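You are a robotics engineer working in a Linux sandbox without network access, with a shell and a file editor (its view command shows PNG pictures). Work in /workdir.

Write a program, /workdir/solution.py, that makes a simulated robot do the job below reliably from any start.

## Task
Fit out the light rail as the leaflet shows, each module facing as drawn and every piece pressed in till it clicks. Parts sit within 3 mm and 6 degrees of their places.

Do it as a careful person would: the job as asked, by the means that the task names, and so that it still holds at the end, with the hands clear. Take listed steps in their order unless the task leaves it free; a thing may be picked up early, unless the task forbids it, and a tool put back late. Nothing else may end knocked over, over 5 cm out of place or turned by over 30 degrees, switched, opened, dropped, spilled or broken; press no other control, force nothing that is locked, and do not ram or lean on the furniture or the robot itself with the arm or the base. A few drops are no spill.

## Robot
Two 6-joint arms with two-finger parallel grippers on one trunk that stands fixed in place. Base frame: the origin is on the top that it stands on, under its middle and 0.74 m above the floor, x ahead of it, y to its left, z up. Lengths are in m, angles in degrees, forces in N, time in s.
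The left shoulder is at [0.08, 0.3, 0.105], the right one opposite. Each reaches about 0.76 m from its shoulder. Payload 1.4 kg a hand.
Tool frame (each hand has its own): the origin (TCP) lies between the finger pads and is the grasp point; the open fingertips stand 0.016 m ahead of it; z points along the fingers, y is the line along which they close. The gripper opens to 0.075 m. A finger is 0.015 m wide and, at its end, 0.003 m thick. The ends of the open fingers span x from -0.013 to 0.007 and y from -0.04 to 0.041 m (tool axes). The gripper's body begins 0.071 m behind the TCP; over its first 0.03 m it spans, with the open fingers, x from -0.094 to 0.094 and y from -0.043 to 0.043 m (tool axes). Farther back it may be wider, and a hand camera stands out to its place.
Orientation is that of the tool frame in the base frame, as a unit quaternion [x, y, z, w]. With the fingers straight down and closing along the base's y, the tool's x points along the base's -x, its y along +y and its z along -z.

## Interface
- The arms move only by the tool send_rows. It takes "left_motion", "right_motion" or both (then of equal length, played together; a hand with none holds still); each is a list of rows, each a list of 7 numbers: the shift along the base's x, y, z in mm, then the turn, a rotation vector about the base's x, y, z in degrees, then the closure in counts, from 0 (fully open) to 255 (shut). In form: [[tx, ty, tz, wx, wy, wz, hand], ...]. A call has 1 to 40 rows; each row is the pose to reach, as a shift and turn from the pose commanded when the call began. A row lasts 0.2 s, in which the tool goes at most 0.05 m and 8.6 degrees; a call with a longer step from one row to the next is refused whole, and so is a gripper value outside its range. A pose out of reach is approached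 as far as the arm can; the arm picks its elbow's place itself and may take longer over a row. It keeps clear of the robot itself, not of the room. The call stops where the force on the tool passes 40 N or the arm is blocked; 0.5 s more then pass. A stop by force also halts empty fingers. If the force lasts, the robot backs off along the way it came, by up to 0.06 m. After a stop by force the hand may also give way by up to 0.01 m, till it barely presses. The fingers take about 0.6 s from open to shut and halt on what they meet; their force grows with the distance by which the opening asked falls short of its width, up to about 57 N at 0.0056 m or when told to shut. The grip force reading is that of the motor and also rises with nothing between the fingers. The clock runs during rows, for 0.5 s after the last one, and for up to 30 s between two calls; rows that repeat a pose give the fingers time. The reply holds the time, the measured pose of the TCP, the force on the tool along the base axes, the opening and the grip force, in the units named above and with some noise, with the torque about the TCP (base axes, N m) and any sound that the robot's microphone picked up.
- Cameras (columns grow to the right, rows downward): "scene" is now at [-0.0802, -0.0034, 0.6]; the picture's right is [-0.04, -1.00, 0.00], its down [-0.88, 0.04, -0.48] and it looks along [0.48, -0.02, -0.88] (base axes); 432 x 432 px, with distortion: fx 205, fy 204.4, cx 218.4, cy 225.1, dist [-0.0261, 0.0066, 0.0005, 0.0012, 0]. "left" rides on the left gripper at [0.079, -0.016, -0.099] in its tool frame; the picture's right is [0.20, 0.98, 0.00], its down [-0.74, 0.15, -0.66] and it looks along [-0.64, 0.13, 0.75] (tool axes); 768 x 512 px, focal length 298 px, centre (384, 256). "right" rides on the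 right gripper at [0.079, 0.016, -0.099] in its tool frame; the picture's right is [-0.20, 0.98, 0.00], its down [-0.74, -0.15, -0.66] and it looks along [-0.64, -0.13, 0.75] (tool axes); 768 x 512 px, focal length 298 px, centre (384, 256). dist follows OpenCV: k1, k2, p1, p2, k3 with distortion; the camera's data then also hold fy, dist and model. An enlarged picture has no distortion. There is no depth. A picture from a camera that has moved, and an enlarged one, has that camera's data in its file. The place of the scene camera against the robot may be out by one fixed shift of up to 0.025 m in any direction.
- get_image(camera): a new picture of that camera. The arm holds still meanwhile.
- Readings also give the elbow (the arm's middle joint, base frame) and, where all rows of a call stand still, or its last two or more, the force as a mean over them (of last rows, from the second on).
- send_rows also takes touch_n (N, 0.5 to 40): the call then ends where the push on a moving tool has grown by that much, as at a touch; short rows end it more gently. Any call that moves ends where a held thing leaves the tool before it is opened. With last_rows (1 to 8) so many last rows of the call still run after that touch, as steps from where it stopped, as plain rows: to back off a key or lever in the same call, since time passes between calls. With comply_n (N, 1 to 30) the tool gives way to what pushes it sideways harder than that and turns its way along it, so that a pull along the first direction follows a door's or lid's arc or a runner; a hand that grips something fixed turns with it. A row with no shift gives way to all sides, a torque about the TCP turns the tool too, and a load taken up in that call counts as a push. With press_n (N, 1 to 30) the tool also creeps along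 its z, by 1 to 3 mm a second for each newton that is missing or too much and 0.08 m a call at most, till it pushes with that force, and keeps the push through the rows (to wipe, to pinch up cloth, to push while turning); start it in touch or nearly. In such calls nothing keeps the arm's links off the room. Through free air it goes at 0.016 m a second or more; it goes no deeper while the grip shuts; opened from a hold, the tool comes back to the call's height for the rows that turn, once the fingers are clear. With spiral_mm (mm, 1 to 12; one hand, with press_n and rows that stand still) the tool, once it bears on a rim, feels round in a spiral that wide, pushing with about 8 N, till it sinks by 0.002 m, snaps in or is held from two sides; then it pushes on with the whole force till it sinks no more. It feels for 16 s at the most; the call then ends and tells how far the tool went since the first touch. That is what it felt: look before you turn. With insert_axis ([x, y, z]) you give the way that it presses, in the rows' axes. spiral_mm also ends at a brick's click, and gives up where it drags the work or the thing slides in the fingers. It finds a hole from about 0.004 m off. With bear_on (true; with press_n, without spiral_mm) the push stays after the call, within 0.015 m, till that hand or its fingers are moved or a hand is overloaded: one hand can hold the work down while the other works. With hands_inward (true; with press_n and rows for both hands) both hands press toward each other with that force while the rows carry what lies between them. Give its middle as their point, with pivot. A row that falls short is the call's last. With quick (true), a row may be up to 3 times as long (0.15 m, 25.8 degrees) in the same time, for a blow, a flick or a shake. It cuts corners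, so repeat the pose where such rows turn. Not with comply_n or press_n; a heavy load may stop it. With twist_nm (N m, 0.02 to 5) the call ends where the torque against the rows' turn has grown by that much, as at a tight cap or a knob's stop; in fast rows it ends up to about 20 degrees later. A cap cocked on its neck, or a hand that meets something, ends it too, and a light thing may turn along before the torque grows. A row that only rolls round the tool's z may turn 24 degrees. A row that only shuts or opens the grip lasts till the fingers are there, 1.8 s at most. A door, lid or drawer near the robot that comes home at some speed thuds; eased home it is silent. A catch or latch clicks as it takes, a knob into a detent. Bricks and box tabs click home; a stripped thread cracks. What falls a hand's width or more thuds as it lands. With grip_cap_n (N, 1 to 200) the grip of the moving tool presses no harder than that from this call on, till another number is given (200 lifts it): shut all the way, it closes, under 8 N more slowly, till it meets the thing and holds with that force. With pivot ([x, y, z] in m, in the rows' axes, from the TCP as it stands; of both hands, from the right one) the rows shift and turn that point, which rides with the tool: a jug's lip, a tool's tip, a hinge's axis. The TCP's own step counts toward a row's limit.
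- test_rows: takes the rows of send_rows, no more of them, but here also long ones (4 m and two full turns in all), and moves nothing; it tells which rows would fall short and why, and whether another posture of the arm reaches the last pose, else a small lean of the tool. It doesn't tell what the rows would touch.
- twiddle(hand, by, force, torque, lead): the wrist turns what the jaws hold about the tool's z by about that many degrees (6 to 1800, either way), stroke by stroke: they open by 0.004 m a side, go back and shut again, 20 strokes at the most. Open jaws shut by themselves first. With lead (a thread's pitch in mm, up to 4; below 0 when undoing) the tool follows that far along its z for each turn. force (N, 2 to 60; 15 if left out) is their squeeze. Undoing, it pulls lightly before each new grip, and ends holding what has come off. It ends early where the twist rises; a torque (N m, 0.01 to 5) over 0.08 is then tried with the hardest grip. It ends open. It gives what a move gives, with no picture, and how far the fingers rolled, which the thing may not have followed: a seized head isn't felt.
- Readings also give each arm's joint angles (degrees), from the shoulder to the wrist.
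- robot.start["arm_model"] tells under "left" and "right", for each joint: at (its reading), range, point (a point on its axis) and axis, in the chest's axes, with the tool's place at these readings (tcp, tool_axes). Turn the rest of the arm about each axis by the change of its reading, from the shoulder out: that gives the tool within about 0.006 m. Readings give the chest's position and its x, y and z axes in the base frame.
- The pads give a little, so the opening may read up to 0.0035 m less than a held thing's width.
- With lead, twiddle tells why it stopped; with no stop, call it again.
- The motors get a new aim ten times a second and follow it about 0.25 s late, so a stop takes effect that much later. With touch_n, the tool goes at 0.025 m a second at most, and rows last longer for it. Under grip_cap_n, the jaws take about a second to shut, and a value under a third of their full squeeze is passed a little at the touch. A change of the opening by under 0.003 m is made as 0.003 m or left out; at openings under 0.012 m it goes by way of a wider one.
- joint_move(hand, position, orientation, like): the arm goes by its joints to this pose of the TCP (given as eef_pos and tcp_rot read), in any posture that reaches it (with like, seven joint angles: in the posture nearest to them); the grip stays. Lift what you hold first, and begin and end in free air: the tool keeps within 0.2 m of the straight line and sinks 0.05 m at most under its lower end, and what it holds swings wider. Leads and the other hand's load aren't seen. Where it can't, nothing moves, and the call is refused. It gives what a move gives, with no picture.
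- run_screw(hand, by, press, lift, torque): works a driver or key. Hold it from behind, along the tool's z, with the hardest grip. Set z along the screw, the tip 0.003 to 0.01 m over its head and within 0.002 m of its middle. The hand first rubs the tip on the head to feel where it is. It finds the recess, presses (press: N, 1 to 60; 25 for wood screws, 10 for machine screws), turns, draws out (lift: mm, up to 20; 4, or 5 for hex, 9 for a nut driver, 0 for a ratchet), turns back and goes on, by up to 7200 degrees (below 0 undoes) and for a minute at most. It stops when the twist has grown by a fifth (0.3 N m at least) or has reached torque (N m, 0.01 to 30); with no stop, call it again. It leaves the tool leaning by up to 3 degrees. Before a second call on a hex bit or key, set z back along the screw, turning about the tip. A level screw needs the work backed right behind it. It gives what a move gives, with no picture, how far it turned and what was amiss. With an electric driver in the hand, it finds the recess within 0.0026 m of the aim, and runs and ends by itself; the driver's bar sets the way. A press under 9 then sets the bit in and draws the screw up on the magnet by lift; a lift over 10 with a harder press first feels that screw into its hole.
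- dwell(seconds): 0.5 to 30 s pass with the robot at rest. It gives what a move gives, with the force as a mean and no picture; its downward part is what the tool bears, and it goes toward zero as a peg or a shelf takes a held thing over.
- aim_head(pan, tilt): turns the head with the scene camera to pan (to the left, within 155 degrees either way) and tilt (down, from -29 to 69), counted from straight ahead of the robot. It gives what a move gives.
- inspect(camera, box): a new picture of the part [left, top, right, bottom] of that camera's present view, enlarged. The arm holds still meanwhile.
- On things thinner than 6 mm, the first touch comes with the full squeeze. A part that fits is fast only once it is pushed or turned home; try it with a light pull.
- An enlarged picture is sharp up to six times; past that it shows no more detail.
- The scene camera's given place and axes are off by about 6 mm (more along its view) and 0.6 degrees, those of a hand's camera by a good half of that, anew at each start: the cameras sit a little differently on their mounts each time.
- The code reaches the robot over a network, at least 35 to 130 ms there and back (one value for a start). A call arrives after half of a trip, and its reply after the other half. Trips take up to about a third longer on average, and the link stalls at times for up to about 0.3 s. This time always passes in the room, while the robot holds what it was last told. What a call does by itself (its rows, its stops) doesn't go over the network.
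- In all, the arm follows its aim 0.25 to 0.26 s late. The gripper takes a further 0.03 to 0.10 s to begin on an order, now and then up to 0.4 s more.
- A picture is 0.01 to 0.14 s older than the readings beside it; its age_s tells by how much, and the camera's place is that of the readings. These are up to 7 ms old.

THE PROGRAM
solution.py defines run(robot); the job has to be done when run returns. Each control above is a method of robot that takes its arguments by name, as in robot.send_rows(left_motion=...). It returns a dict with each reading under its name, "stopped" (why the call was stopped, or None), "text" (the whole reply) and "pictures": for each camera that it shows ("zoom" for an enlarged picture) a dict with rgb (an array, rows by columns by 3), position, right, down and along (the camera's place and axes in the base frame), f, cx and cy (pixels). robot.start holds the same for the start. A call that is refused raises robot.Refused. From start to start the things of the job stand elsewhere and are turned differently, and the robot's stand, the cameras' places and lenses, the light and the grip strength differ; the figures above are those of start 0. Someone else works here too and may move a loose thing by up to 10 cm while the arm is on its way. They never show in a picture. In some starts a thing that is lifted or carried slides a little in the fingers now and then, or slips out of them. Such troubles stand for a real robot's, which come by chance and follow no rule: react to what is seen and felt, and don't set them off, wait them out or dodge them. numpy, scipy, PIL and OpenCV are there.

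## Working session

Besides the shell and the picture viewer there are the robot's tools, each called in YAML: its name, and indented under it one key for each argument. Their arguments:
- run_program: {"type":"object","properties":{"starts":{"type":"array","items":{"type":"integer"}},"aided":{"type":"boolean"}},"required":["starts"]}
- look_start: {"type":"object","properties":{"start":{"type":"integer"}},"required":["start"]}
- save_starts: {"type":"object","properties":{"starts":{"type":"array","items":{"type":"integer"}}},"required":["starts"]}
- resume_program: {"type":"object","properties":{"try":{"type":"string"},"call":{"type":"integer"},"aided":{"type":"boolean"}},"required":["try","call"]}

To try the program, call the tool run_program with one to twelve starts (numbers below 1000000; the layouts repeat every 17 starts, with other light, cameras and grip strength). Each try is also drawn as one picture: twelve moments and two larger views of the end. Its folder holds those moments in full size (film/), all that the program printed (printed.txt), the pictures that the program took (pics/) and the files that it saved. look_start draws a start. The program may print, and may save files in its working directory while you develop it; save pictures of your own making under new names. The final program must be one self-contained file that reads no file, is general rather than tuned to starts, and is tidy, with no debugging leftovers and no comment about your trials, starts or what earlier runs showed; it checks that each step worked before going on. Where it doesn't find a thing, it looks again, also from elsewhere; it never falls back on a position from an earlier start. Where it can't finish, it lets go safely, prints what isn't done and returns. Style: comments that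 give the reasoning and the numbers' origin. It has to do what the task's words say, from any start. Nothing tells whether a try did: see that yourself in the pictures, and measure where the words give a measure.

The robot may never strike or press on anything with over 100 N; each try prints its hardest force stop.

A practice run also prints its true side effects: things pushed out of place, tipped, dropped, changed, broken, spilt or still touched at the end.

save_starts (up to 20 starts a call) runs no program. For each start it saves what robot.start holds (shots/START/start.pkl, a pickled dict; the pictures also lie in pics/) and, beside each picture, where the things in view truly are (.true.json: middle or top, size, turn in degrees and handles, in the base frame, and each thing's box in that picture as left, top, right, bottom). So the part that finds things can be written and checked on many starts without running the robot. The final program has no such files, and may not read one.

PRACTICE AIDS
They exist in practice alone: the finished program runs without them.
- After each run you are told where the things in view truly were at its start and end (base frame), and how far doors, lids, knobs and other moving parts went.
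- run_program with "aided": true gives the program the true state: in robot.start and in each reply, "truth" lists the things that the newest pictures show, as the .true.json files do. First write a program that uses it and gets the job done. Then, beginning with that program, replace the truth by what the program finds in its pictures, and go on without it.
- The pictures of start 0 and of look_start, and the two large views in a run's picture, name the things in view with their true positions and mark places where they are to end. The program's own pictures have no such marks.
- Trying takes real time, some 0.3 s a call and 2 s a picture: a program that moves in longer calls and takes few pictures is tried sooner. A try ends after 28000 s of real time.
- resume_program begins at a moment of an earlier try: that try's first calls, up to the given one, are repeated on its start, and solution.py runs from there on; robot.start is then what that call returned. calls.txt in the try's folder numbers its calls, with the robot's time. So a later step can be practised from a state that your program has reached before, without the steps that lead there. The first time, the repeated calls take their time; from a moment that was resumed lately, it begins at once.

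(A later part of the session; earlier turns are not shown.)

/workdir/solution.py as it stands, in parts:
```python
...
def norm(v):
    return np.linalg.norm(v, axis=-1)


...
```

```bash
cd /workdir && sed -n 1460,1526p solution.py; echo ...........; sed -n 1800,2100p solution.py
```

```text
        posture. The way should be short and keep 30 mm clear, since a moving arm cuts corners;
        a load should stay over the bench."""
        def drawn_up(q):
            return q + np.outer([0, 0.15, 0.3, 0.6, 1], [0, 1, 1, 1, 1, 0] * (PARKED - q))

        def leg(a, b):
            q = np.linspace(a, b, 2 + int(abs(b - a).max() / 2.5))
            spare = self.clearance(q, opening, load)
            risk = 10 * ramp(spare, 0.03, 0) ** 2
            if load is not None:
                risk += 10 * (1 - np.nan_to_num(on_grid(self.bench, forward(self.foot, q)[:, :3, 3])))
            return abs(b - a).max() * (1 + risk.mean()) if spare.min() > least else np.inf

        least = min(0.004, self.clearance(np.array([start, goal]), opening, load).min() - 0.002)
        firsts, lasts = drawn_up(start), drawn_up(goal)
        draw = np.random.default_rng(0)
        for _ in range(6):
            firsts = [(cost, q) for q in firsts if (cost := leg(start, q)) < np.inf][:8]
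            lasts = [(cost, q) for q in lasts if (cost := leg(q, goal)) < np.inf][:8]
            ways = [(a + b + leg(p, q), [p, q, goal]) for a, p in firsts for b, q in lasts]
            cost, corners = min(ways, key=lambda way: way[0], default=(np.inf, None))
            if cost < np.inf:
                return corners
            # Round the trunk or the leaflet, other corners are needed.
            firsts, lasts = (np.clip(drawn_up(q)[1] + [25, 15, 15, 20, 15, 25] * draw.normal(size=(30, 6)),
                                     LOWEST + 5, HIGHEST - 5) for q in (start, goal))
        return None


# ------------------------------------------------------------------ choosing grasps
# The wrist rolls only 118 degrees each way, the hand can tilt only so far before it meets the
# bench, and each arm reaches only part of it. So a part may have to be put down and taken anew:
# to turn it, to stand it up, to fetch it nearer or to pass it to the other arm.

PAD = 0.008           # the middle of the pads, ahead of the TCP
INSET = 0.004         # how far inside a part's edge that middle goes: the tips then clear the rail
SHALLOW = 0.001       # the same for a far part's corner: with the tilt that this allows, 1 cm more reach
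SPARE = 0.016         # opening beyond a part's width
SEAT_SPARE = 0.008    # the same for letting go in the rail, beside which others may lie
HOVER = 0.05
# Costs are risks, on a scale where tilting the hand by a radian, or a joint at its limit, counts 1.
STOP_COST = 2         # of putting the part down once more
UNCHECKED_COST = 0.3  # what the things near a spot usually add, till they have been checked


class Grasps:
    """All the ways to take a part: the tool's poses in its frame, and the widths held. If the part
    is in a hand, that grasp comes last."""

    def __init__(self, part):
        poses, costs, up = [], [], part.spot.T[2, :3]
        for k in range(3 if part.is_cap else 2):          # never across a module's button
            u, v, across = np.eye(3)[[k - 2, k - 1, k]]
            for out in (a * u + b * v for a in (-1, 0, 1) for b in (-1, 0, 1) if a or b):
                # A corner is a poorer hold than the middle of an edge. At the limit of reach it may
                # have to be taken by its very end, or askew, which the closing jaws put right.
                corner = norm(out) > 1
                ways = [(tilt, 0, INSET, 0.4 * corner) for tilt in range(-50, 51, 5)]
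                if corner and out @ up > 0.9 and isinstance(part.spot, Spot):
                    ways += [(tilt, *way, 1.2) for tilt in (-7, -5, -3, 3, 5, 7)
                             for way in ((0, SHALLOW), (-8, INSET), (8, INSET))]
                for tilt, skew, inset, cost in ways:
                    z, askew = turn(k, tilt) @ unit(-out), nudge(np.r_[0, 0, 0, np.radians(skew) * up])[:3, :3]
                    poses += [pose(askew @ np.c_[np.cross(y, z), y, z], out * (part.half - inset)) @ shift(z=-PAD)
                              for y in (across, -across)]
                    costs += [cost + 0.2 * (k != 1)] * 2
        if isinstance(part.spot, Hold):
...........
                sight_line = balls(line(point + 0.015 * Z - 0.15 * ways[n], cameras[n, :3, 3], 40), 0)
                near = point + 0.012 * CORNERS * [1, 1, 0.3] + 0.008 * facing
                if (costs[n] < best[2] and not behind(near, cameras[n, :3, 3], hiding).any() and
                        ball_distance(sight_line, np.vstack([room.balls, placed(arm.foot, FOOT_BALLS)])).min() > 0.01):
                    best = arm, q[n], costs[n]
        return best[:2]

    def view(self, *target):
        """A hand's picture of a point, or None."""
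        arm, q = self.viewpoint(*target)
        if arm:
            self.go(arm, q)
            return self.look(arm)

    # -------------------------------------------------------------- looking

    def masked(self, picture):
        """Blanks out the robot, with a margin for what is still unknown of the camera's place."""
        shift_doubt = self.estimate.cover[self.head.shift_errors, self.head.shift_errors].max() ** 0.5
        margin = 0.004 + shift_doubt * (picture.camera is self.head)
        picture.hide_balls(TRUNK_BALLS, margin)
        for arm in self.arms:
            body = arm.balls(arm.q, arm.opening)
            picture.hide_balls(body[(norm(body[:, :3] - picture.eye) > 0.21) | (picture.camera is not arm)], margin)
            picture.fill_box(picture.hidden, arm.foot, FOOT_PLATE + [margin, margin, 0])
        if self.rail.spot:
            T, half = self.rail.boxes(self.rail.spot.T)[0]
            for x in np.linspace(-0.9, 0.9, 10) * half[0]:
                picture.fill_box(picture.rail, T @ shift(x), half * [0.1, 1, 1] + 0.002)
        return picture

    def look(self, arm):
        return self.masked(arm.look())

    def sweep(self):
        return [self.masked(picture) for picture in self.head.sweep()]

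    def sight(self, picture, thing, blame_arm=True, **options):
        """A surprise may be due to a part's having shifted, and else to the arm's errors."""
        hiding = self.boxes(thing, *self.rail.fitted() if thing is self.rail else ())
        # An edge that lies close beside a held part's outline would be taken for that.
        hiding += [(part.spot.T, part.half + 0.002) for part in [self.held()] if part not in (None, thing)]
        changes = thing.spot.shifts() if thing in self.parts else [(thing.spot.index, 0)]
        if blame_arm and picture.camera in self.arms and isinstance(thing.spot, Spot):
            index, sigma = changes[-1]
            changes.append((np.r_[index, picture.camera.joint_errors], np.r_[sigma + 0 * index, [0.8] * 6]))
        return sight(self.estimate, picture, thing, hiding, changes, **options)

    def lose(self, part):
        part.last_seen, part.spot = part.spot.T[:3, 3], None
        part.sought = part.way_known = False

    def confirm(self, picture, part, blame_arm=True):
        """Looks whether a loose part lies as expected, or flipped if that may be."""
        first = part.spot.first
        for flip in FLIPS[:1 if part.way_known or part.is_cap else 4]:
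            part.spot.first = first @ flip
            if self.sight(picture, part, blame_arm=blame_arm):
                return
        self.lose(part)
        raise Setback(f"the {part.name} isn't where it was")

    def close_up(self, part, top, facing, cone):
        """An enlarged picture of a part from about this way, or None."""
        picture = self.view(apply(top, part.half * Z), 0.15, facing, cone) if facing[2] > -0.3 else None
        if picture:
            self.confirm(picture, part)
            return self.masked(picture.camera.look_at(part.spot.T[:3, 3], norm(part.half) + 0.008))

    def find_display(self, part):
        """Turns a module's frame to agree with what its top shows. Tells whether that was clear.
        If the face taken for its top is plain, the opposite one is looked at."""
        for _ in range(2):
            close = self.close_up(part, part.spot.T, part.spot.T[:3, 2], 50)
            if close is None:
                return False
            fits = [Fit([close], part, part.spot.T @ flip, variance(1, 1), self.boxes(part)) for flip in FLIPS]
            evidence = np.array([fit.count - fit.misses for fit in fits])
            part.spot.first = part.spot.first @ FLIPS[np.argmax(evidence)]
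            if (evidence > evidence.max() - 20).sum() == 1:       # the top has some 60 edge points
                return True
        return False

    def find_ribs(self, part):
        """Turns a cap's frame so that the ribs are on its top. They are on one of two opposite
        faces, and are sought till they are seen, or else are on the one that isn't seen plain.
        Tells whether either face could be seen."""
        sides = [(flip, unit((part.spot.T @ flip)[:3, :3] @ (Z + s * X))) for flip in FLIPS[::2] for s in (-0.8, 0.8)]
        plain = None
        for flip, facing in sorted(sides, key=lambda side: -side[1][2]):
            close = None if flip is plain else self.close_up(part, part.spot.T @ flip, facing, 28)
            verdict = close and ribbed(close, part.spot.T @ flip, self.boxes(part))
            if verdict:
                part.spot.first = part.spot.first @ flip
                return True
            plain = plain if verdict is None else flip
        if plain is not None:
            part.spot.first = part.spot.first @ plain @ FLIPS[2]
        return plain is not None

    def confirm_around(self, picture, point, *but):
        """Someone may have moved a part from nearby into the hand's way. That shows as bare bench
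        where the part was. It says nothing against the arm, whose aim it would spoil."""
        for part in self.parts:
            if part not in but and isinstance(part.spot, Spot) and norm(part.spot.T[:3, 3] - point) < 0.2:
                P = apply(part.spot.T, 0.6 * part.half * CORNERS)
                bench = picture.read("bench", P)[~behind(P, picture.eye, self.boxes(part))]
                if np.nansum(bench) > 1.5:
                    self.confirm(picture, part, blame_arm=False)

    def refind(self, part):
        """Searches for a part that has been moved or has fallen."""
        part.sought, examined = True, []
        for point in self.suspects(part):
            if all(norm(point - other) > 0.025 for other in examined):
                examined.append(point)
                if self.examine(part, point):
                    return
        raise Setback(f"the {part.name} can't be found")

    def suspects(self, part):
        """Yields places where it may be: near where it was last, anywhere on the bench, on the rail,
        where it doesn't show as a patch, and where the head can't see."""
        def spotted(pictures):
            return [point for point, _ in patches(pictures, part, self.boxes(), self.bench)]

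        self.park(*self.arms)
        yield from spotted([self.masked(self.head.look_at(part.last_seen, 0.2))])
        self.park(*self.arms)
        pictures = self.sweep()
        yield from spotted(pictures)
        picture = self.view(part.last_seen * [1, 1, 0] + 0.04 * Z, 0.25)
        yield from spotted([picture] if picture else [])
        along = apply(self.rail.spot.T, line((-0.23, 0, 0.04), (0.23, 0, 0.04), 21))
        colour = on_grid(smoothed(from_above(pictures, part.colour, 0.035), 0.025), along)
        yield from along[np.argsort(norm(along - part.last_seen) - colour)][:21 if part.colour in NEUTRAL else 4]
        for views in self.lookouts(pictures):
            yield from spotted(views)

    def examine(self, part, point):
        """Looks from two sides whether a part is near a point, in whatever way it may lie there."""
        pictures, aside = [], 0.5 * turn(2, self.draw.uniform(0, 360)) @ X
        for facing in (unit(Z + aside), unit(Z - aside)):
            picture = self.view(point, 0.2, facing, 25) or self.view(point, 0.2)
            if picture:
                self.sight(picture, self.rail)
                pictures.append(self.masked(picture.camera.look_at(point, 0.07)))
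        fits = match_fallen(pictures, part, point, self.boxes()) if pictures else []
        agreeing = sum(fit.count for fit in fits)
        if agreeing < max(60, 2.5 * sum(fit.misses for fit in fits)):
            return False
        T = max(fits, key=lambda fit: fit.count - fit.misses).T
        # Its height is less sure than its tilt, and away from other things it can only be on the bench.
        room, off = self.room_at(T), gap(part.laid_flat(T), T)
        level = norm(off[3:]) < np.radians(5) and norm(off[:3]) < (0.005 if room < 0.03 else 0.015)
        part.spot = Spot(self.estimate, part.laid_flat(T) if level else T, 10, 5, level)
        if room < -0.002 or not any([self.sight(picture, part, guess=fit.T, cover=variance(1.5, 2))
                                     for picture, fit in zip(pictures, fits)]):
            part.spot = None
        return part.spot is not None

    def room_at(self, T):
        """How far a pose's origin is from the nearest known thing."""
        return min(box_distance(T[:3, 3], *box) for box in self.boxes())

    def lookouts(self, pictures):
        """Yields views from high up, first those that show the most of what the pictures don't.
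        The hands stay above the leaflet's top, so these are safe before anything is known."""
        points = GRID[::4, ::4][(self.bench * (REACH < 0.75))[::4, ::4] > 0] + 0.015 * Z
        choices = [(arm, q) for arm in self.arms for q in self.high_postures(arm, range(-140, 61, 40), (-100, 0, 100))]
        wanted = np.ones(len(points))

        def gain(arm, q):
            camera = forward(arm.foot, q) @ arm.mount
            clear = ~behind(points, camera[:3, 3], self.boxes())
            return (wanted * clear * view_quality(apply(inv(camera), points))).sum()

        for _ in range(min(len(choices), 10)):
            board = self.leaflet.boxes(self.leaflet.spot.T) if self.leaflet.spot else []
            for picture in pictures:
                shown = np.isfinite(picture.read("bench", points[:, None] + 0.02 * CORNERS[::2])).all(1)
                wanted[shown & ~behind(points, picture.eye, board)] *= 0.1
            arm, q = choices.pop(np.argmax([gain(*choice) for choice in choices]))
            self.go(arm, q)
            pictures = [self.look(arm)]
            yield pictures

    def high_postures(self, arm, swings, rolls):
        """The parked posture, swung and rolled by these angles, where there is room for that."""
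        q = np.array([arm.parked + [swing * SIDE[arm.side], 0, 0, 0, 0, roll] for swing in swings for roll in rolls])
        return q[Room(self, arm).clearance(q, FULL_OPENING) > 0.015]

    def survey(self):
        """Finds the leaflet, the rail and the parts."""
        # The arms hide other parts of the bench once they are up. They rise within their own
        # planes and draw back as they do, so they meet nothing.
        pictures = self.sweep()
        for arm in self.arms:
            arm.travel([np.r_[arm.q[0], arm.parked[1:]], arm.parked])
        pictures += self.sweep()
        self.bench = bench_map(pictures)
        for views in itertools.chain([pictures], self.lookouts(pictures)):
            if not self.leaflet.spot:
                self.find_leaflet(views)
            if not self.rail.spot:
                self.find_rail(views)
            if self.leaflet.spot and self.rail.spot:
                break
        if not self.rail.spot:
            raise Setback("the rail can't be found")
        for picture in pictures if self.leaflet.spot else []:
            self.sight(picture, self.leaflet, frame=Leaflet.board)
        self.find_parts(pictures)
        self.calibrate()
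        for views in self.lookouts(pictures) if self.missing() else []:
            self.find_parts(views)
            if not self.missing():
                break
        self.find_arrow()
        self.surveyed = True

    def find_leaflet(self, pictures):
        T = guess_leaflet(pictures, self.bench)
        if T is not None:
            self.leaflet.spot = Spot(self.estimate, flat(*T[:2, 3], heading(T[:3, 0])), 25, 4)

    def find_rail(self, pictures):
        T = guess_rail(pictures, self.rail, self.bench, self.boxes())
        if T is None:
            return
        self.rail.spot = Spot(self.estimate, flat(*T[:2, 3], heading(T[:3, 0])), 50, 3)
        shown = [likeness(picture, visible_edges(self.rail, T, picture, self.boxes(self.rail)), T[None])[1][0]
                 for picture in pictures]
        best = pictures[np.argmax(shown)]
        if not self.sight(best, self.rail, guess=T, cover=variance([4, 3, 4], [1, 0.7, 0.7])):
            self.rail.spot = None

    def calibrate(self):
        """Each hand looks at the rail from high up, which shows its joints' errors, and then at the
        leaflet if the arm's links come near that."""
        for arm in self.arms:
            high = self.high_postures(arm, range(-130, 31, 10), range(-105, 106, 15))
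            eyes = inv(forward(arm.foot, high) @ arm.mount)
            targets = [(self.rail, np.eye(4), line(-0.21 * X, 0.21 * X, 15))]
            if self.leaflet.spot and norm(self.leaflet.spot.T[:3, 3] - arm.foot[:3, 3]) < 0.45:
                targets.append((self.leaflet, Leaflet.board, self.leaflet.edges(None).table()["at"]))
            tried, mount_known = np.zeros(len(high)), False
            for thing, frame, points in targets:
                shown, sightings = view_quality(apply(eyes, apply(thing.spot.T, points))).sum(1), []
                while sum(sightings) < 2 and len(sightings) < 4:
                    q = high[np.argmax(shown * (1 - tried))]
                    tried = np.maximum(tried, ramp(abs(high - q).max(1), 100, 0) * 0.7)
                    self.go(arm, q)
                    mount_known = mount_known or arm.sight_fingers()
                    sightings.append(bool(self.sight(self.look(arm), thing, frame=frame)))

    def find_arrow(self):
        """Turns the rail's frame so that the yellow arrow is where that frame has it. It is on one
        of two places, and is sought till it is seen, or else is on the one that isn't seen bare."""
        warmth = {}
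        for distance, way in itertools.product((0.2, 0.13, 0.3), (0, 180)):
            value = self.wall_warmth(pose(turn(2, way)), distance)
            if value is not None:
                warmth[way] = value
            # The label reads over 0.7 and the bare wall under 0.15.
            labelled, bare = max(warmth.values(), default=0) > 0.5, min(warmth.values(), default=1) < 0.2
            if labelled or (bare and way == 180 and len(warmth) == 1):
                break
        if not warmth:
            raise Setback("the rail's arrow can't be seen")
        if warmth.get(180, 0.25) > warmth.get(0, 0.25):
            self.rail.spot.first = self.rail.spot.first @ pose(turn(2, 180))

    def wall_warmth(self, way, distance):
        """How warm the wall's colour is where the label would be with the rail turned this way: near
        1 for the label, and near 0 for the bare wall, which mirrors the bench. None if it isn't seen."""
        middle = way @ pose(t=LABEL.mean(0))
        T = self.rail.spot.T @ middle
        picture = self.view(T[:3, 3], distance, -T[:3, 1])
        if not picture or not self.sight(picture, self.rail, frame=pose(t=middle[:3, 3])):
            return None
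        P = apply(self.rail.spot.T @ middle, np.mgrid[-4:5, :1, -1:2].reshape(3, -1).T * [0.0035, 0, 0.003])
        close = self.masked(picture.camera.look_at(P.mean(0), 0.04))
        values = close.read("warm", P)[~behind(P, close.eye, self.boxes(self.rail))]
        return np.nanmean(values) if np.isfinite(values).sum() > 12 else None

    def find_parts(self, pictures):
        """Looks closely at patches that may be missing parts. Those of neutral colours come last,
        and the best matches are taken first."""
        for picture in pictures:
            picture.T = picture.model(self.estimate.x)
        closer = []
        for neutral in (False, True):
            matches = []
            for part in {part.colour: part for part in self.missing() if (part.colour in NEUTRAL) == neutral}.values():
                for point, picture in patches(pictures, part, self.boxes(), self.bench):
                    close = next((close for at, close in closer if norm(at - point) < 0.02), None)
                    if close is None:
                        close = self.masked(picture.camera.look_at(point, 0.07))
                        closer.append((point, close))
                    matches.append((*match_lying(close, part, point, self.boxes()), close, part.colour))
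```

```bash
cd /workdir && sed -n 2100,2390p solution.py
```

```text
                    matches.append((*match_lying(close, part, point, self.boxes()), close, part.colour))
            for quality, T, close, colour in sorted(matches, key=lambda match: -match[0]):
                part = next((part for part in self.missing() if part.colour == colour), None)
                if part and quality > 0.3 and self.room_at(T) > 0.005:
                    part.spot = Spot(self.estimate, T)
                    if not self.sight(close, part, cover=variance(3, 3)):
                        part.spot = None


# ------------------------------------------------------------------ the job

ATTEMPTS = 30                 # carries and setbacks for one part; a cap needs up to four carries


class Job:
    """The steps of the work. Each checks its result and raises a Setback if that is amiss."""

    def __init__(self, world):
        self.world = world
        self.pushes = [6.5, 2]    # degrees by which the leaflet may give way: some 4 cm in all at its middle

    def persist(self, step, done, attempts):
        """Repeats a step till its aim is reached, and tells whether it is."""
        for _ in range(attempts):
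            if done():
                break
            try:
                step()
            except (Setback, ValueError) as setback:        # the latter from a fit with nothing to go by
                print(f"Setback: {setback}")
                self.recover()
        return done()

    def fit(self, part):
        return self.persist(lambda: self.advance(part), lambda: part.in_rail is not None, ATTEMPTS)

    def finish(self):
        """Lays down what is still in a hand, and takes both arms clear of everything."""
        world = self.world

        def lay_down():
            move = self.aside(world.held())
            self.attempt(self.put_down, move, move.goal)

        if not self.persist(lay_down, lambda: not world.held(), 5):
            print(f"The {world.held().name} is still in a hand: there was no safe place to let go of it.")
        for arm in world.arms if world.bench is not None else []:
            self.persist(lambda: world.park(arm), lambda: arm.is_parked, 3)

    def advance(self, part):
        """One carry: of the part, of one that is in its way, or of what is still in a hand."""
        world = self.world
        held = world.held()
        if not held:
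            # Any part that has gone astray may lie in the way, so each gets one search at once.
            for lost in world.missing():
                if lost is part or not lost.sought:
                    world.refind(lost)
            move = self.choose(part)
            self.attempt(self.take, move, move.part.spot.T)
            held = move.part
        move = (held is part and Planner(world, held).plan()) or self.aside(held)
        self.attempt(self.insert if move.seats else self.put_down, move, move.goal)

    @staticmethod
    def attempt(step, move, where):
        """A step stays on the part's list, so that the next plan is another one, if it fails or if it
        only serves to get a look at the part."""
        move.part.failures.append((move.arm.side, where @ move.grasp))
        step(move)
        if move.part.way_known:
            move.part.failures.pop()

    def choose(self, part):
        """The next move for a part; or for a loose one, if there is no way without moving that."""
        world = self.world
        if not part.way_known:
            part.way_known = world.find_ribs(part) if part.is_cap else world.find_display(part)
        move = Planner(world, part).plan()
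        if move:
            return move
        seat = (world.rail.spot.T @ part.seat())[:3, 3]
        loose = [other for other in world.parts if other.spot and other is not part]
        loose.sort(key=lambda other: min(norm(other.spot.T[:3, 3] - at) for at in (seat, part.spot.T[:3, 3])))
        for others in ([*loose[:1]], loose[1:2], loose[:2], loose[:3]):
            if others and Planner(world, part, *others).plan():
                return self.aside(others[0])
        if self.pushes and Planner(world, part, world.leaflet, *loose[:3]).plan():
            self.push_leaflet()
            return self.choose(part)
        world.lose(part)            # it may have been seen wrongly
        raise Setback("no grasp leads to its seat")

    def push_leaflet(self):
        """With shut fingers, low on the board, pushes back the end that is nearest to an arm. Such a
        stand turns about its other end."""
        world, leaflet, before = self.world, self.world.leaflet, self.world.leaflet.spot.T
        arm, end = min(itertools.product(world.arms, (-1, 1)),
                       key=lambda pair: norm(apply(before, pair[1] * BOARD_HALF * X) - pair[0].foot[:3, 3]))
        after = before @ shift(-BOARD_HALF * end) @ pose(turn(2, self.pushes[0] * end)) @ shift(BOARD_HALF * end)
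        turns = np.array([turn(0, lean) @ turn(2, roll) @ DOWN for lean in (0, 15, 30) for roll in range(0, 360, 30)])
        touching = pose(turns, BOARD_FOOT + 0.13 * leaflet.up + 0.18 * end * X) @ shift(z=-TIP)
        starts = before @ shift(y=-0.035) @ touching
        q, last = inverse(arm.foot, starts), inverse(arm.foot, after @ touching)
        k = np.flatnonzero(np.minimum(arm.slack(q), arm.slack(last)) > 5)
        spare = Room(world, arm).clearance(q[k], 0) if len(k) else np.zeros(1)
        if spare.max() < 0.005:
            raise Setback("the leaflet is in the way and can't be reached")
        k = k[np.argmax(spare)]
        arm.grip(0)
        world.go(arm, q[k])
        del self.pushes[0]
        leaflet.spot = Spot(world.estimate, after, 10, 3)
        arm.glide(after @ touching[k], mm=4, learn=False)
        arm.withdraw(starts[k])
        world.sight(world.look(arm), leaflet, frame=Leaflet.board)
        world.park(arm)
        world.sight(world.masked(world.head.look_at(after[:3, 3], 0.25)), leaflet, frame=Leaflet.board)

    def aside(self, part):
        move = Planner(self.world, part).aside()
        if not move:
            raise Setback(f"the {part.name} can't be moved aside")
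        return move

    def take(self, move):
        """Comes to the part in three stages, with a look at each, shuts the fingers and lifts it."""
        world, arm, part, planned = self.world, move.arm, move.part, move.part.spot.T

        def target():
            """The looks correct its place by a few millimetres. If it has been moved, the grasp may
            have no room there, and it may be moving yet."""
            if norm(gap(planned, part.spot.T)[:3]) > 0.012:
                raise Setback(f"the {part.name} has been moved")
            return part.spot.T @ move.grasp

        def halfway():
            return (target() + hover(target())) / 2

        arm.grip(move.opening)
        world.go(arm, arm.solve(hover(target())))
        world.estimate.loosen(part.spot.index, spread(1, 1)[part.spot.free])
        picture = world.look(arm)
        world.confirm(picture, part)
        world.confirm_around(picture, part.spot.T[:3, 3], part)
        if arm.slack(inverse(arm.foot, target())) < 0:
            raise Setback("seen from close by, that grasp is out of reach")
        for _ in range(3):
            arm.glide(halfway())
            world.confirm(world.look(arm), part)
            if norm((arm.tool - halfway())[:3, 3]) < 0.005:         # the fingers have 8 mm on either side
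                break
        arm.glide(target())
        for tolerance in (0.0013, 0.0015, 0.002, 0.0025, 0.003, 0.003):
            world.sight(world.look(arm), part)
            miss = (arm.tool - target())[:3, 3]
            # A stretched arm is less exact, and its slanted fingers have more of the part to hold.
            if norm(miss * [0.6, 0.6, 1]) < tolerance + 0.002 * ramp(arm.q[2], 60, 30):
                break
            arm.poise(target())
        else:
            raise Setback("the fingers don't get round it")
        arm.grip(0)
        # The pads give, so the opening reads a little less than the width.
        if not -0.004 < arm.opening - move.width < 0.002:
            arm.grip(move.opening)
            raise Setback("the fingers didn't close on it")
        part.spot = Hold(arm, part)
        arm.withdraw(hover(arm.tool))
        self.check_hold(arm, part)

    def check_hold(self, arm, part):
        """Sees how the part sits in the fingers, and gives the picture. Where its edges are hidden, the
        fingers' opening still tells that it is there."""
        picture = self.world.look(arm)
        if part.spot.empty or self.world.sight(picture, part) is False:
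            raise Setback("it isn't seen in the fingers")
        return picture

    def put_down(self, move):
        """Lowers the part till the bench bears it, lets go and looks how it has come to lie."""
        world, arm, part = self.world, move.arm, move.part
        world.go(arm, arm.solve(hover(move.goal @ move.grasp)))
        picture = world.look(arm)
        world.sight(picture, part)
        world.confirm_around(picture, move.goal[:3, 3])
        goal = move.goal @ inv(part.spot.in_tool())
        arm.glide(shift(z=0.006) @ goal)
        # The bench's height is known to some 3 mm; so much too low presses with 3 N at the most.
        arm.glide(shift(z=-0.003) @ goal, mm=3, learn=False)
        left = arm.tool[2, 3] - goal[2, 3]
        if left > 0.002:
            arm.glide(shift(z=-0.003 - min(left, 0.006)) @ goal, mm=3, learn=False)
        arm.relax()
        T = part.laid_flat(part.spot.T)
        arm.grip(move.opening)
        part.spot = Spot(world.estimate, T, 4, 4)
        arm.withdraw(hover(arm.tool))
        world.confirm(world.look(arm), part)

    def insert(self, move):
        """Brings the part into its slot, presses it till it snaps in, and lets go."""
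        world, arm, part = self.world, move.arm, move.part
        seat = inv(world.rail.spot.T) @ move.goal
        world.go(arm, arm.solve(self.above(part, seat, HOVER)))
        picture = self.check_hold(arm, part)
        if not world.sight(picture, world.rail, frame=part.seat()):
            raise Setback("the rail isn't seen")
        world.confirm_around(picture, move.goal[:3, 3])
        for _ in range(3):
            arm.glide(self.above(part, seat, 0.036))
            if norm(self.miss(part, seat)[:2]) < 0.002:
                break
        world.link.clicked = False
        self.enter(part, seat)
        # The catches give at 12 to 25 N. The force grows slowly, to 32 N at the most, so that the
        # part snaps in with no more than it needs. The jolt of that may stop the arm.
        with contextlib.suppress(Setback):
            for _ in range(7):
                if not world.link.clicked:
                    arm.push(part.spot.in_tool()[:3, 3], 4)
        arm.relax()
        if not world.link.clicked:
            part.way_known = False          # a cap that is upside down enters its slot, but doesn't snap
            raise Setback("it didn't snap in")
        arm.grip(move.width + SEAT_SPARE)
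        part.spot, part.in_rail = None, seat
        arm.withdraw(hover(arm.tool, True))

    def enter(self, part, seat):
        """Lines the part up just over the walls, which are 9 mm high, and sets it on its slot's
        catches. From 1.5 mm off along the rail it would stand on a divider instead, so if the arm
        strays on the way down, the part is lifted again and aimed a little to the other side."""
        arm, aim = part.spot.arm, seat
        for allowed in (0.001, 0.0011, 0.0012, 0.0013):
            arm.glide(self.above(part, aim, 0.013))
            for tolerance in np.linspace(0.0007, 0.0013, 7):
                arm.poise(self.above(part, aim, 0.0115))
                off = self.miss(part, aim)
                if max(abs(off[:2]) + part.half[1::-1] * abs(off[5])) < tolerance:       # at its corners
                    break
            arm.sink(self.above(part, aim, 0.0035))
            arm.push(part.spot.in_tool()[:3, 3], 4)
            off = self.miss(part, seat)
            if self.world.link.clicked or (off[2] < 0.0078 and abs(off[0]) < allowed):
                return
            arm.relax()
            aim = seat @ shift(np.clip(gap(seat, aim)[0] - 0.4 * off[0], -0.002, 0.002))
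        raise Setback("it didn't enter its slot")

    def above(self, part, seat, height):
        """The tool's pose with which a held part is so high over a pose in the rail."""
        return shift(z=height) @ self.world.rail.spot.T @ seat @ inv(part.spot.in_tool())

    def miss(self, part, seat):
        """Looks how far a held part is from a pose in the rail. Close by, little of the rail may show."""
        self.world.sight(self.check_hold(part.spot.arm, part), self.world.rail, frame=part.seat())
        off = gap(self.world.rail.spot.T @ seat, part.spot.T)
        if part.spot.doubtful:
            raise Setback("it has slid in the fingers")
        return off

    def recover(self):
        """Notes what has left the fingers, and brings each hand clear of the things."""
        part = self.world.held()
        if part and part.spot.empty:
            self.world.lose(part)
        elif part:
            part.spot.upset = True
        for arm in self.world.arms:
            if arm.tool[2, 3] < 0.065:
                with contextlib.suppress(Setback):
                    arm.relax()
                    arm.withdraw(hover(arm.tool, True))


def run(robot):
    world = World(robot)
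    job = Job(world)
    if job.persist(world.survey, lambda: world.surveyed, 3):
        for part in world.parts:
            if not job.fit(part):           # the later parts mustn't go in before it
                break
    job.finish()
    left = [part.name for part in world.parts if part.in_rail is None]
    print("Not fitted: " + ", ".join(left) + "." if left else "All eight parts have snapped into the rail.")
```

```bash
cd /workdir && python - <<'E'
from PIL import Image
a=Image.open('runs/060_start320/pics/435_left.png').convert('RGB')
b=Image.open('runs/060_start320/pics/425_left.png').convert('RGB')
c=Image.open('runs/060_start320/film/11_681s.png').convert('RGB')
d=Image.open('runs/060_start320/film/10_572s.png').convert('RGB')
print(c.size)
W=Image.new('RGB',(1536,1024))
W.paste(b,(0,0));W.paste(b.crop((275,130,475,330)).resize((512,512),Image.LANCZOS),(800,0));W.paste(a,(0,512));W.paste(c.resize((512,512)),(800,512))
W.save('v/cap320_end.png')
E
cat > endchk.py <<'E'
import numpy as np
# end poses as printed by the runs 059 and 060: feed, green, red, white, yellow, purple, caps (x, y, z, yaw)
R={
308:[(.235,.005,.021,-90),(.235,-.057,.024,-90),(.235,-.119,.024,-90),(.235,-.181,.024,-90),(.235,-.243,.024,-90),(.235,-.305,.024,-90),(.235,.049,.023,-90),(.235,-.349,.024,89)],
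309:[(.488,.368,.021,-135),(.444,.323,.024,-135),(.4,.28,.024,-135),(.356,.236,.024,-135),(.313,.192,.024,-135),(.269,.149,.024,-135),(.238,.117,.023,-135),(.519,.398,.023,-135)],
310:[(.346,.226,.021,-135),(.303,.182,.024,-135),(.258,.138,.024,-135),(.215,.094,.024,-135),(.171,.051,.024,-135),(.127,.007,.024,-135),(.377,.257,.023,-135),(.096,-.024,.023,-135)],
311:[(.417,.297,.021,-135),(.374,.253,.024,-135),(.329,.209,.024,-135),(.286,.165,.024,-135),(.242,.121,.024,-135),(.198,.077,.024,-135),(.167,.047,.023,45),(.449,.328,.023,-135)],
312:[(.235,.055,.021,-90),(.235,-.007,.024,-90),(.235,-.069,.024,-90),(.235,-.131,.024,-90),(.235,-.193,.024,-90),(.235,-.255,.024,-90),(.235,-.299,.023,90),(.235,.099,.023,-90)],
313:[(.215,-.405,.021,90),(.215,-.343,.024,90),(.215,-.281,.024,90),(.215,-.219,.024,90),(.215,-.157,.024,90),(.215,-.095,.024,90),(.215,-.449,.023,90),(.215,-.051,.023,-90)],
314:[(.488,.367,.021,-135),(.444,.324,.024,-135),(.4,.28,.024,-135),(.357,.236,.024,-135),(.313,.192,.024,-135),(.269,.149,.024,-135),(.238,.118,.023,45),(.519,.398,.023,-135)],
315:[(.488,.367,.021,-135),(.444,.324,.024,-135),(.4,.28,.024,-135),(.357,.236,.024,-135),(.313,.192,.024,-135),(.269,.149,.024,-135),(.238,.117,.023,-135),(.519,.399,.023,-135)],
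316:[(.235,-.045,.021,-90),(.235,-.107,.024,-90),(.235,-.169,.024,-90),(.235,-.231,.024,-90),(.235,-.293,.024,-90),(.235,-.355,.024,-90),(.235,-.001,.023,90),(.235,-.399,.023,-90)],
317:[(.235,.055,.021,-90),(.235,-.007,.024,-90),(.235,-.069,.024,-90),(.235,-.131,.024,-90),(.235,-.193,.024,-90),(.235,-.255,.024,-90),(.235,.099,.023,90),(.235,-.299,.023,90)],
318:[(.417,.297,.021,-135),(.373,.253,.024,-135),(.329,.209,.024,-135),(.285,.165,.024,-135),(.242,.122,.024,-135),(.198,.078,.024,-135),(.448,.328,.023,45),(.167,.047,.023,45)],
319:[(.488,.368,.021,-135),(.444,.324,.024,-135),(.4,.28,.024,-134),(.357,.236,.024,-135),(.313,.193,.024,-135),(.269,.149,.024,-135),(.237,.117,.023,-135),(.519,.399,.023,45)],
320:[(.235,.455,.021,-90),(.235,.393,.024,-90),(.235,.331,.024,-90),(.235,.269,.025,-90),(.235,.207,.024,-90),(.235,.145,.024,-90),(.235,.101,.023,90)],
321:[(.417,.297,.021,-135),(.373,.253,.024,-135),(.329,.209,.024,-135),(.286,.166,.024,-135),(.242,.122,.024,-135),(.198,.077,.024,-135),(.167,.046,.023,44),(.448,.328,.023,-135)],
322:[(.417,.297,.021,-135),(.373,.253,.024,-135),(.329,.209,.024,-135),(.285,.165,.024,-135),(.242,.121,.024,-135),(.198,.078,.024,-135),(.448,.328,.024,-135),(.167,.047,.023,45)],
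323:[(.29,.127,.021,45),(.333,.171,.025,45),(.377,.215,.024,45),(.421,.259,.024,45),(.465,.302,.024,45),(.509,.346,.024,45),(.54,.377,.024,-135),(.259,.096,.023,-134)],
324:[(.361,.057,.021,45),(.404,.1,.024,45),(.448,.144,.024,45),(.492,.188,.024,45),(.536,.232,.024,45),(.58,.276,.024,45),(.33,.026,.023,-135),(.611,.307,.023,45)],
}
slots=np.r_[np.arange(-2.5,3)*.062]
for s,r in R.items():
    r=np.array(r); yaw=45*round(r[0,3]/45); u=np.array([np.cos(np.radians(yaw)),np.sin(np.radians(yaw))])
    mid=r[:6,:2].mean(0); along=(r[:,:2]-mid)@u
    want=np.r_[slots,np.sign(along[6:])*.199]
    e=np.linalg.norm(r[:,:2]-mid-want[:,None]*u,axis=1)
    dz=r[:,2]-np.array([.0205,.0235,.0235,.0235,.0235,.0235,.0225,.0225])[:len(r)]
    a=np.r_[r[:6,3]-yaw,(r[6:,3]-yaw+90)%180-90]
    print(s,len(r),'xy %.1f mm'%(1000*e.max()),'z %.1f mm'%(1000*abs(dz).max()),'yaw',abs(a).max())
E
python endchk.py; cat runs/059_*/printed.txt runs/060_*/printed.txt | sed 's/row [0-9]*//; s/the \(left\|right\) arm//; s/(\(left\|right\) hand)//' | sort | uniq -c; grep -lc "left the tool" runs/059_*/printed.txt runs/060_*/printed.txt; grep -l "isn't where" runs/059_*/printed.txt runs/060_*/printed.txt; cmp solution.py runs/060_start324/solution.py && echo identical
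```

```text
(640, 400)
308 8 xy 0.0 mm z 1.5 mm yaw 1.0
309 8 xy 0.8 mm z 0.5 mm yaw 0.0
310 8 xy 0.6 mm z 0.5 mm yaw 0.0
311 8 xy 0.7 mm z 0.5 mm yaw 0.0
312 8 xy 0.0 mm z 0.5 mm yaw 0.0
313 8 xy 0.0 mm z 0.5 mm yaw 0.0
314 8 xy 0.7 mm z 0.5 mm yaw 0.0
315 8 xy 0.6 mm z 0.5 mm yaw 0.0
316 8 xy 0.0 mm z 0.5 mm yaw 0.0
317 8 xy 0.0 mm z 0.5 mm yaw 0.0
318 8 xy 0.6 mm z 0.5 mm yaw 0.0
319 8 xy 1.0 mm z 0.5 mm yaw 1.0
320 7 xy 0.0 mm z 1.5 mm yaw 0.0
321 8 xy 0.7 mm z 0.5 mm yaw 1.0
322 8 xy 0.7 mm z 1.5 mm yaw 0.0
323 8 xy 0.5 mm z 1.5 mm yaw 1.0
324 8 xy 0.8 mm z 0.5 mm yaw 0.0
     17 All eight parts have snapped into the rail.
     13 Setback:  stopped: stopped in  : the held thing left the tool; the commanded pose is now the measured one
      1 Setback: it didn't snap in
      3 Setback: the first end cap isn't where it was
      1 Setback: the green module isn't where it was
      1 Setback: the second end cap isn't where it was
      1 Setback: the white module isn't where it was
      1 Setback: the yellow module isn't where it was
runs/059_start309/printed.txt
runs/059_start312/printed.txt
runs/059_start314/printed.txt
runs/060_start319/printed.txt
runs/060_start322/printed.txt
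runs/060_start323/printed.txt
runs/060_start324/printed.txt
runs/059_start313/printed.txt
runs/059_start315/printed.txt
runs/059_start316/printed.txt
runs/060_start318/printed.txt
runs/060_start319/printed.txt
runs/060_start323/printed.txt
identical
```

View /workdir/v/cap320_end.png

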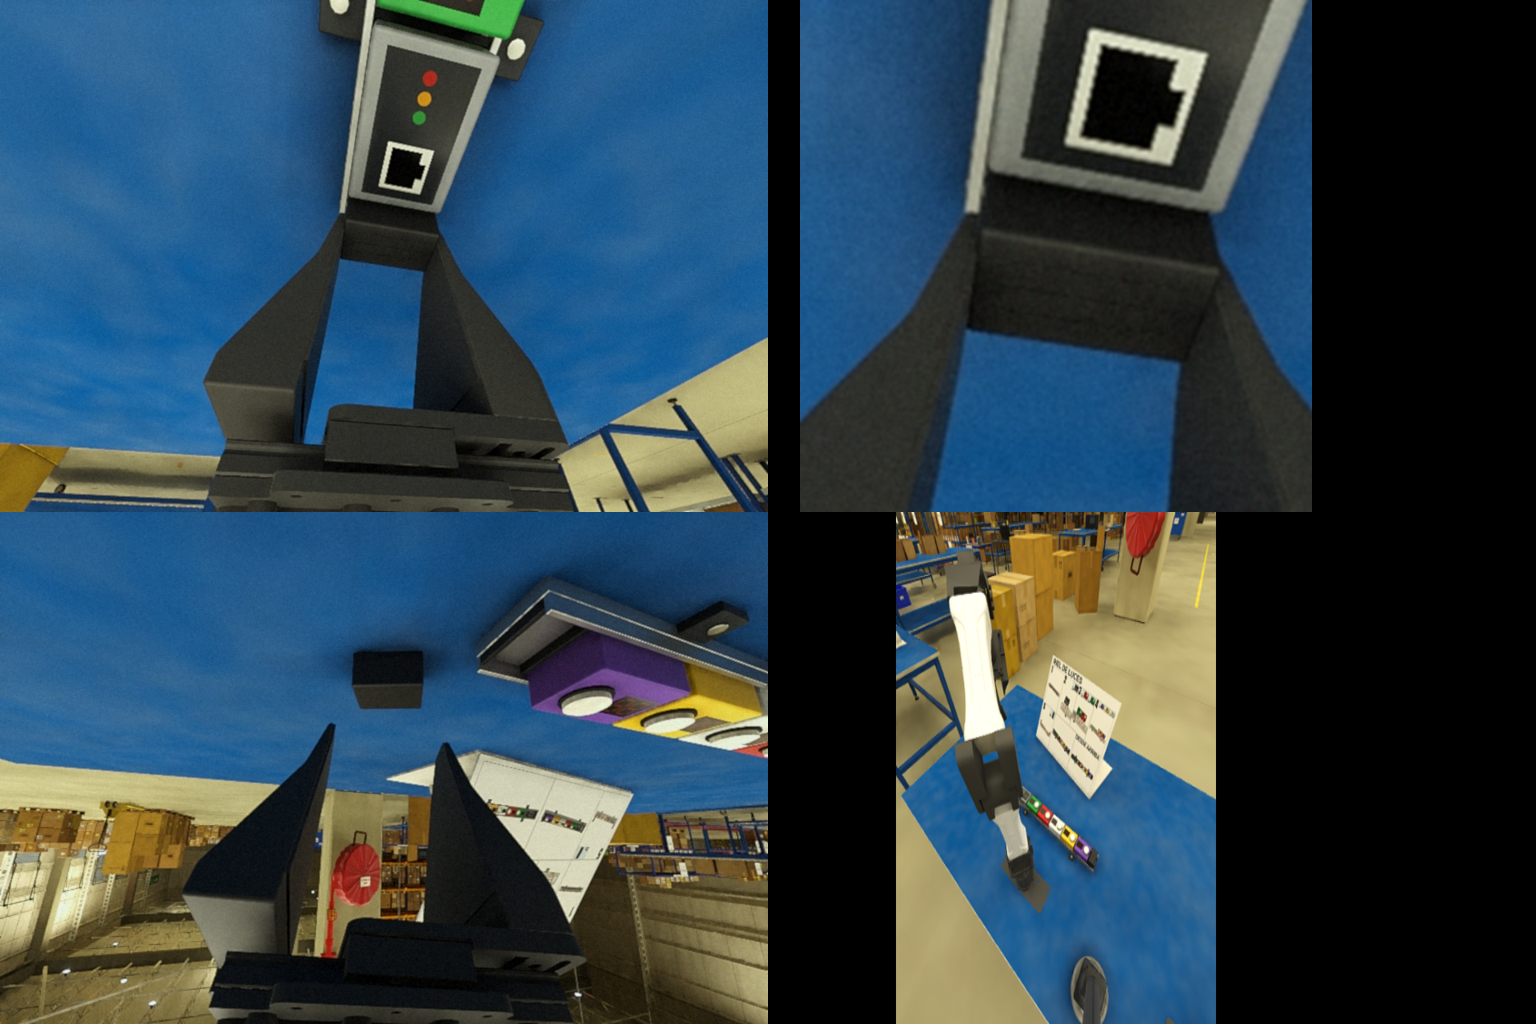

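```bash
cd /workdir && cmp solution.py bak/final_b.py && cat > solution.py <<'E'
def run(robot):
    robot.joint_move(hand="left", position=[0.27, 0.50, 0.17], orientation=[0, 1, 0, 0])
    robot.get_image(camera="left")
E
```

```text
(no output)
```

resume_program:
  try: "060_start320"
  call: 452

```text
start 320: the program ran to its end; ended at 682 s after 2 calls; force stops 0; side effects: none; picture: runs/061_start320/film.png
truly, at the start (base frame, m): feed module middle [0.334, -0.127, 0.013], turned -106.0 degrees; green light module middle [0.107, 0.153, 0.016], turned 21.0 degrees; red light module middle [0.015, 0.655, 0.016], turned 158.0 degrees; white light module middle [0.354, 0.336, 0.016], turned 51.0 degrees; yellow light module middle [0.176, 0.465, 0.016], turned 17.0 degrees; purple light module middle [0.33, 0.528, 0.016], turned 150.0 degrees; end cap middle [0.341, 0.186, 0.011], turned -108.0 degrees; end cap middle [0.294, 0.05, 0.011], turned -156.0 degrees; light rail leaflet middle [0.552, 0.383, 0.133], turned -104.0 degrees
truly, at the end (base frame, m): feed module middle [0.235, 0.455, 0.021], turned -90.0 degrees; green light module middle [0.235, 0.393, 0.024], turned -90.0 degrees; red light module middle [0.235, 0.331, 0.024], turned -90.0 degrees; white light module middle [0.235, 0.269, 0.025], turned -90.0 degrees; yellow light module middle [0.235, 0.207, 0.024], turned -90.0 degrees; purple light module middle [0.235, 0.145, 0.024], turned -90.0 degrees; end cap middle [0.235, 0.499, 0.023], turned -90.0 degrees; end cap middle [0.235, 0.101, 0.023], turned 90.0 degrees; light rail leaflet middle [0.552, 0.383, 0.133], turned -104.0 degrees
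```

```bash
cd /workdir && cp bak/final_b.py solution.py && cmp solution.py runs/060_start324/solution.py && echo restored; ls -d runs/061*; ls runs/061*/pics | tail -4
```

```text
restored
runs/061_start320
501_left.json
501_left.png
```

```bash
cd /workdir && cmp solution.py runs/059_start308/solution.py && echo same; grep -n -i "open(\|trace\|DEV\b\|pickle\|truth\|import os" solution.py; python -c "import solution; print(solution.run)"
```

```text
same
<function run at 0x7f30be4c5c60>
```

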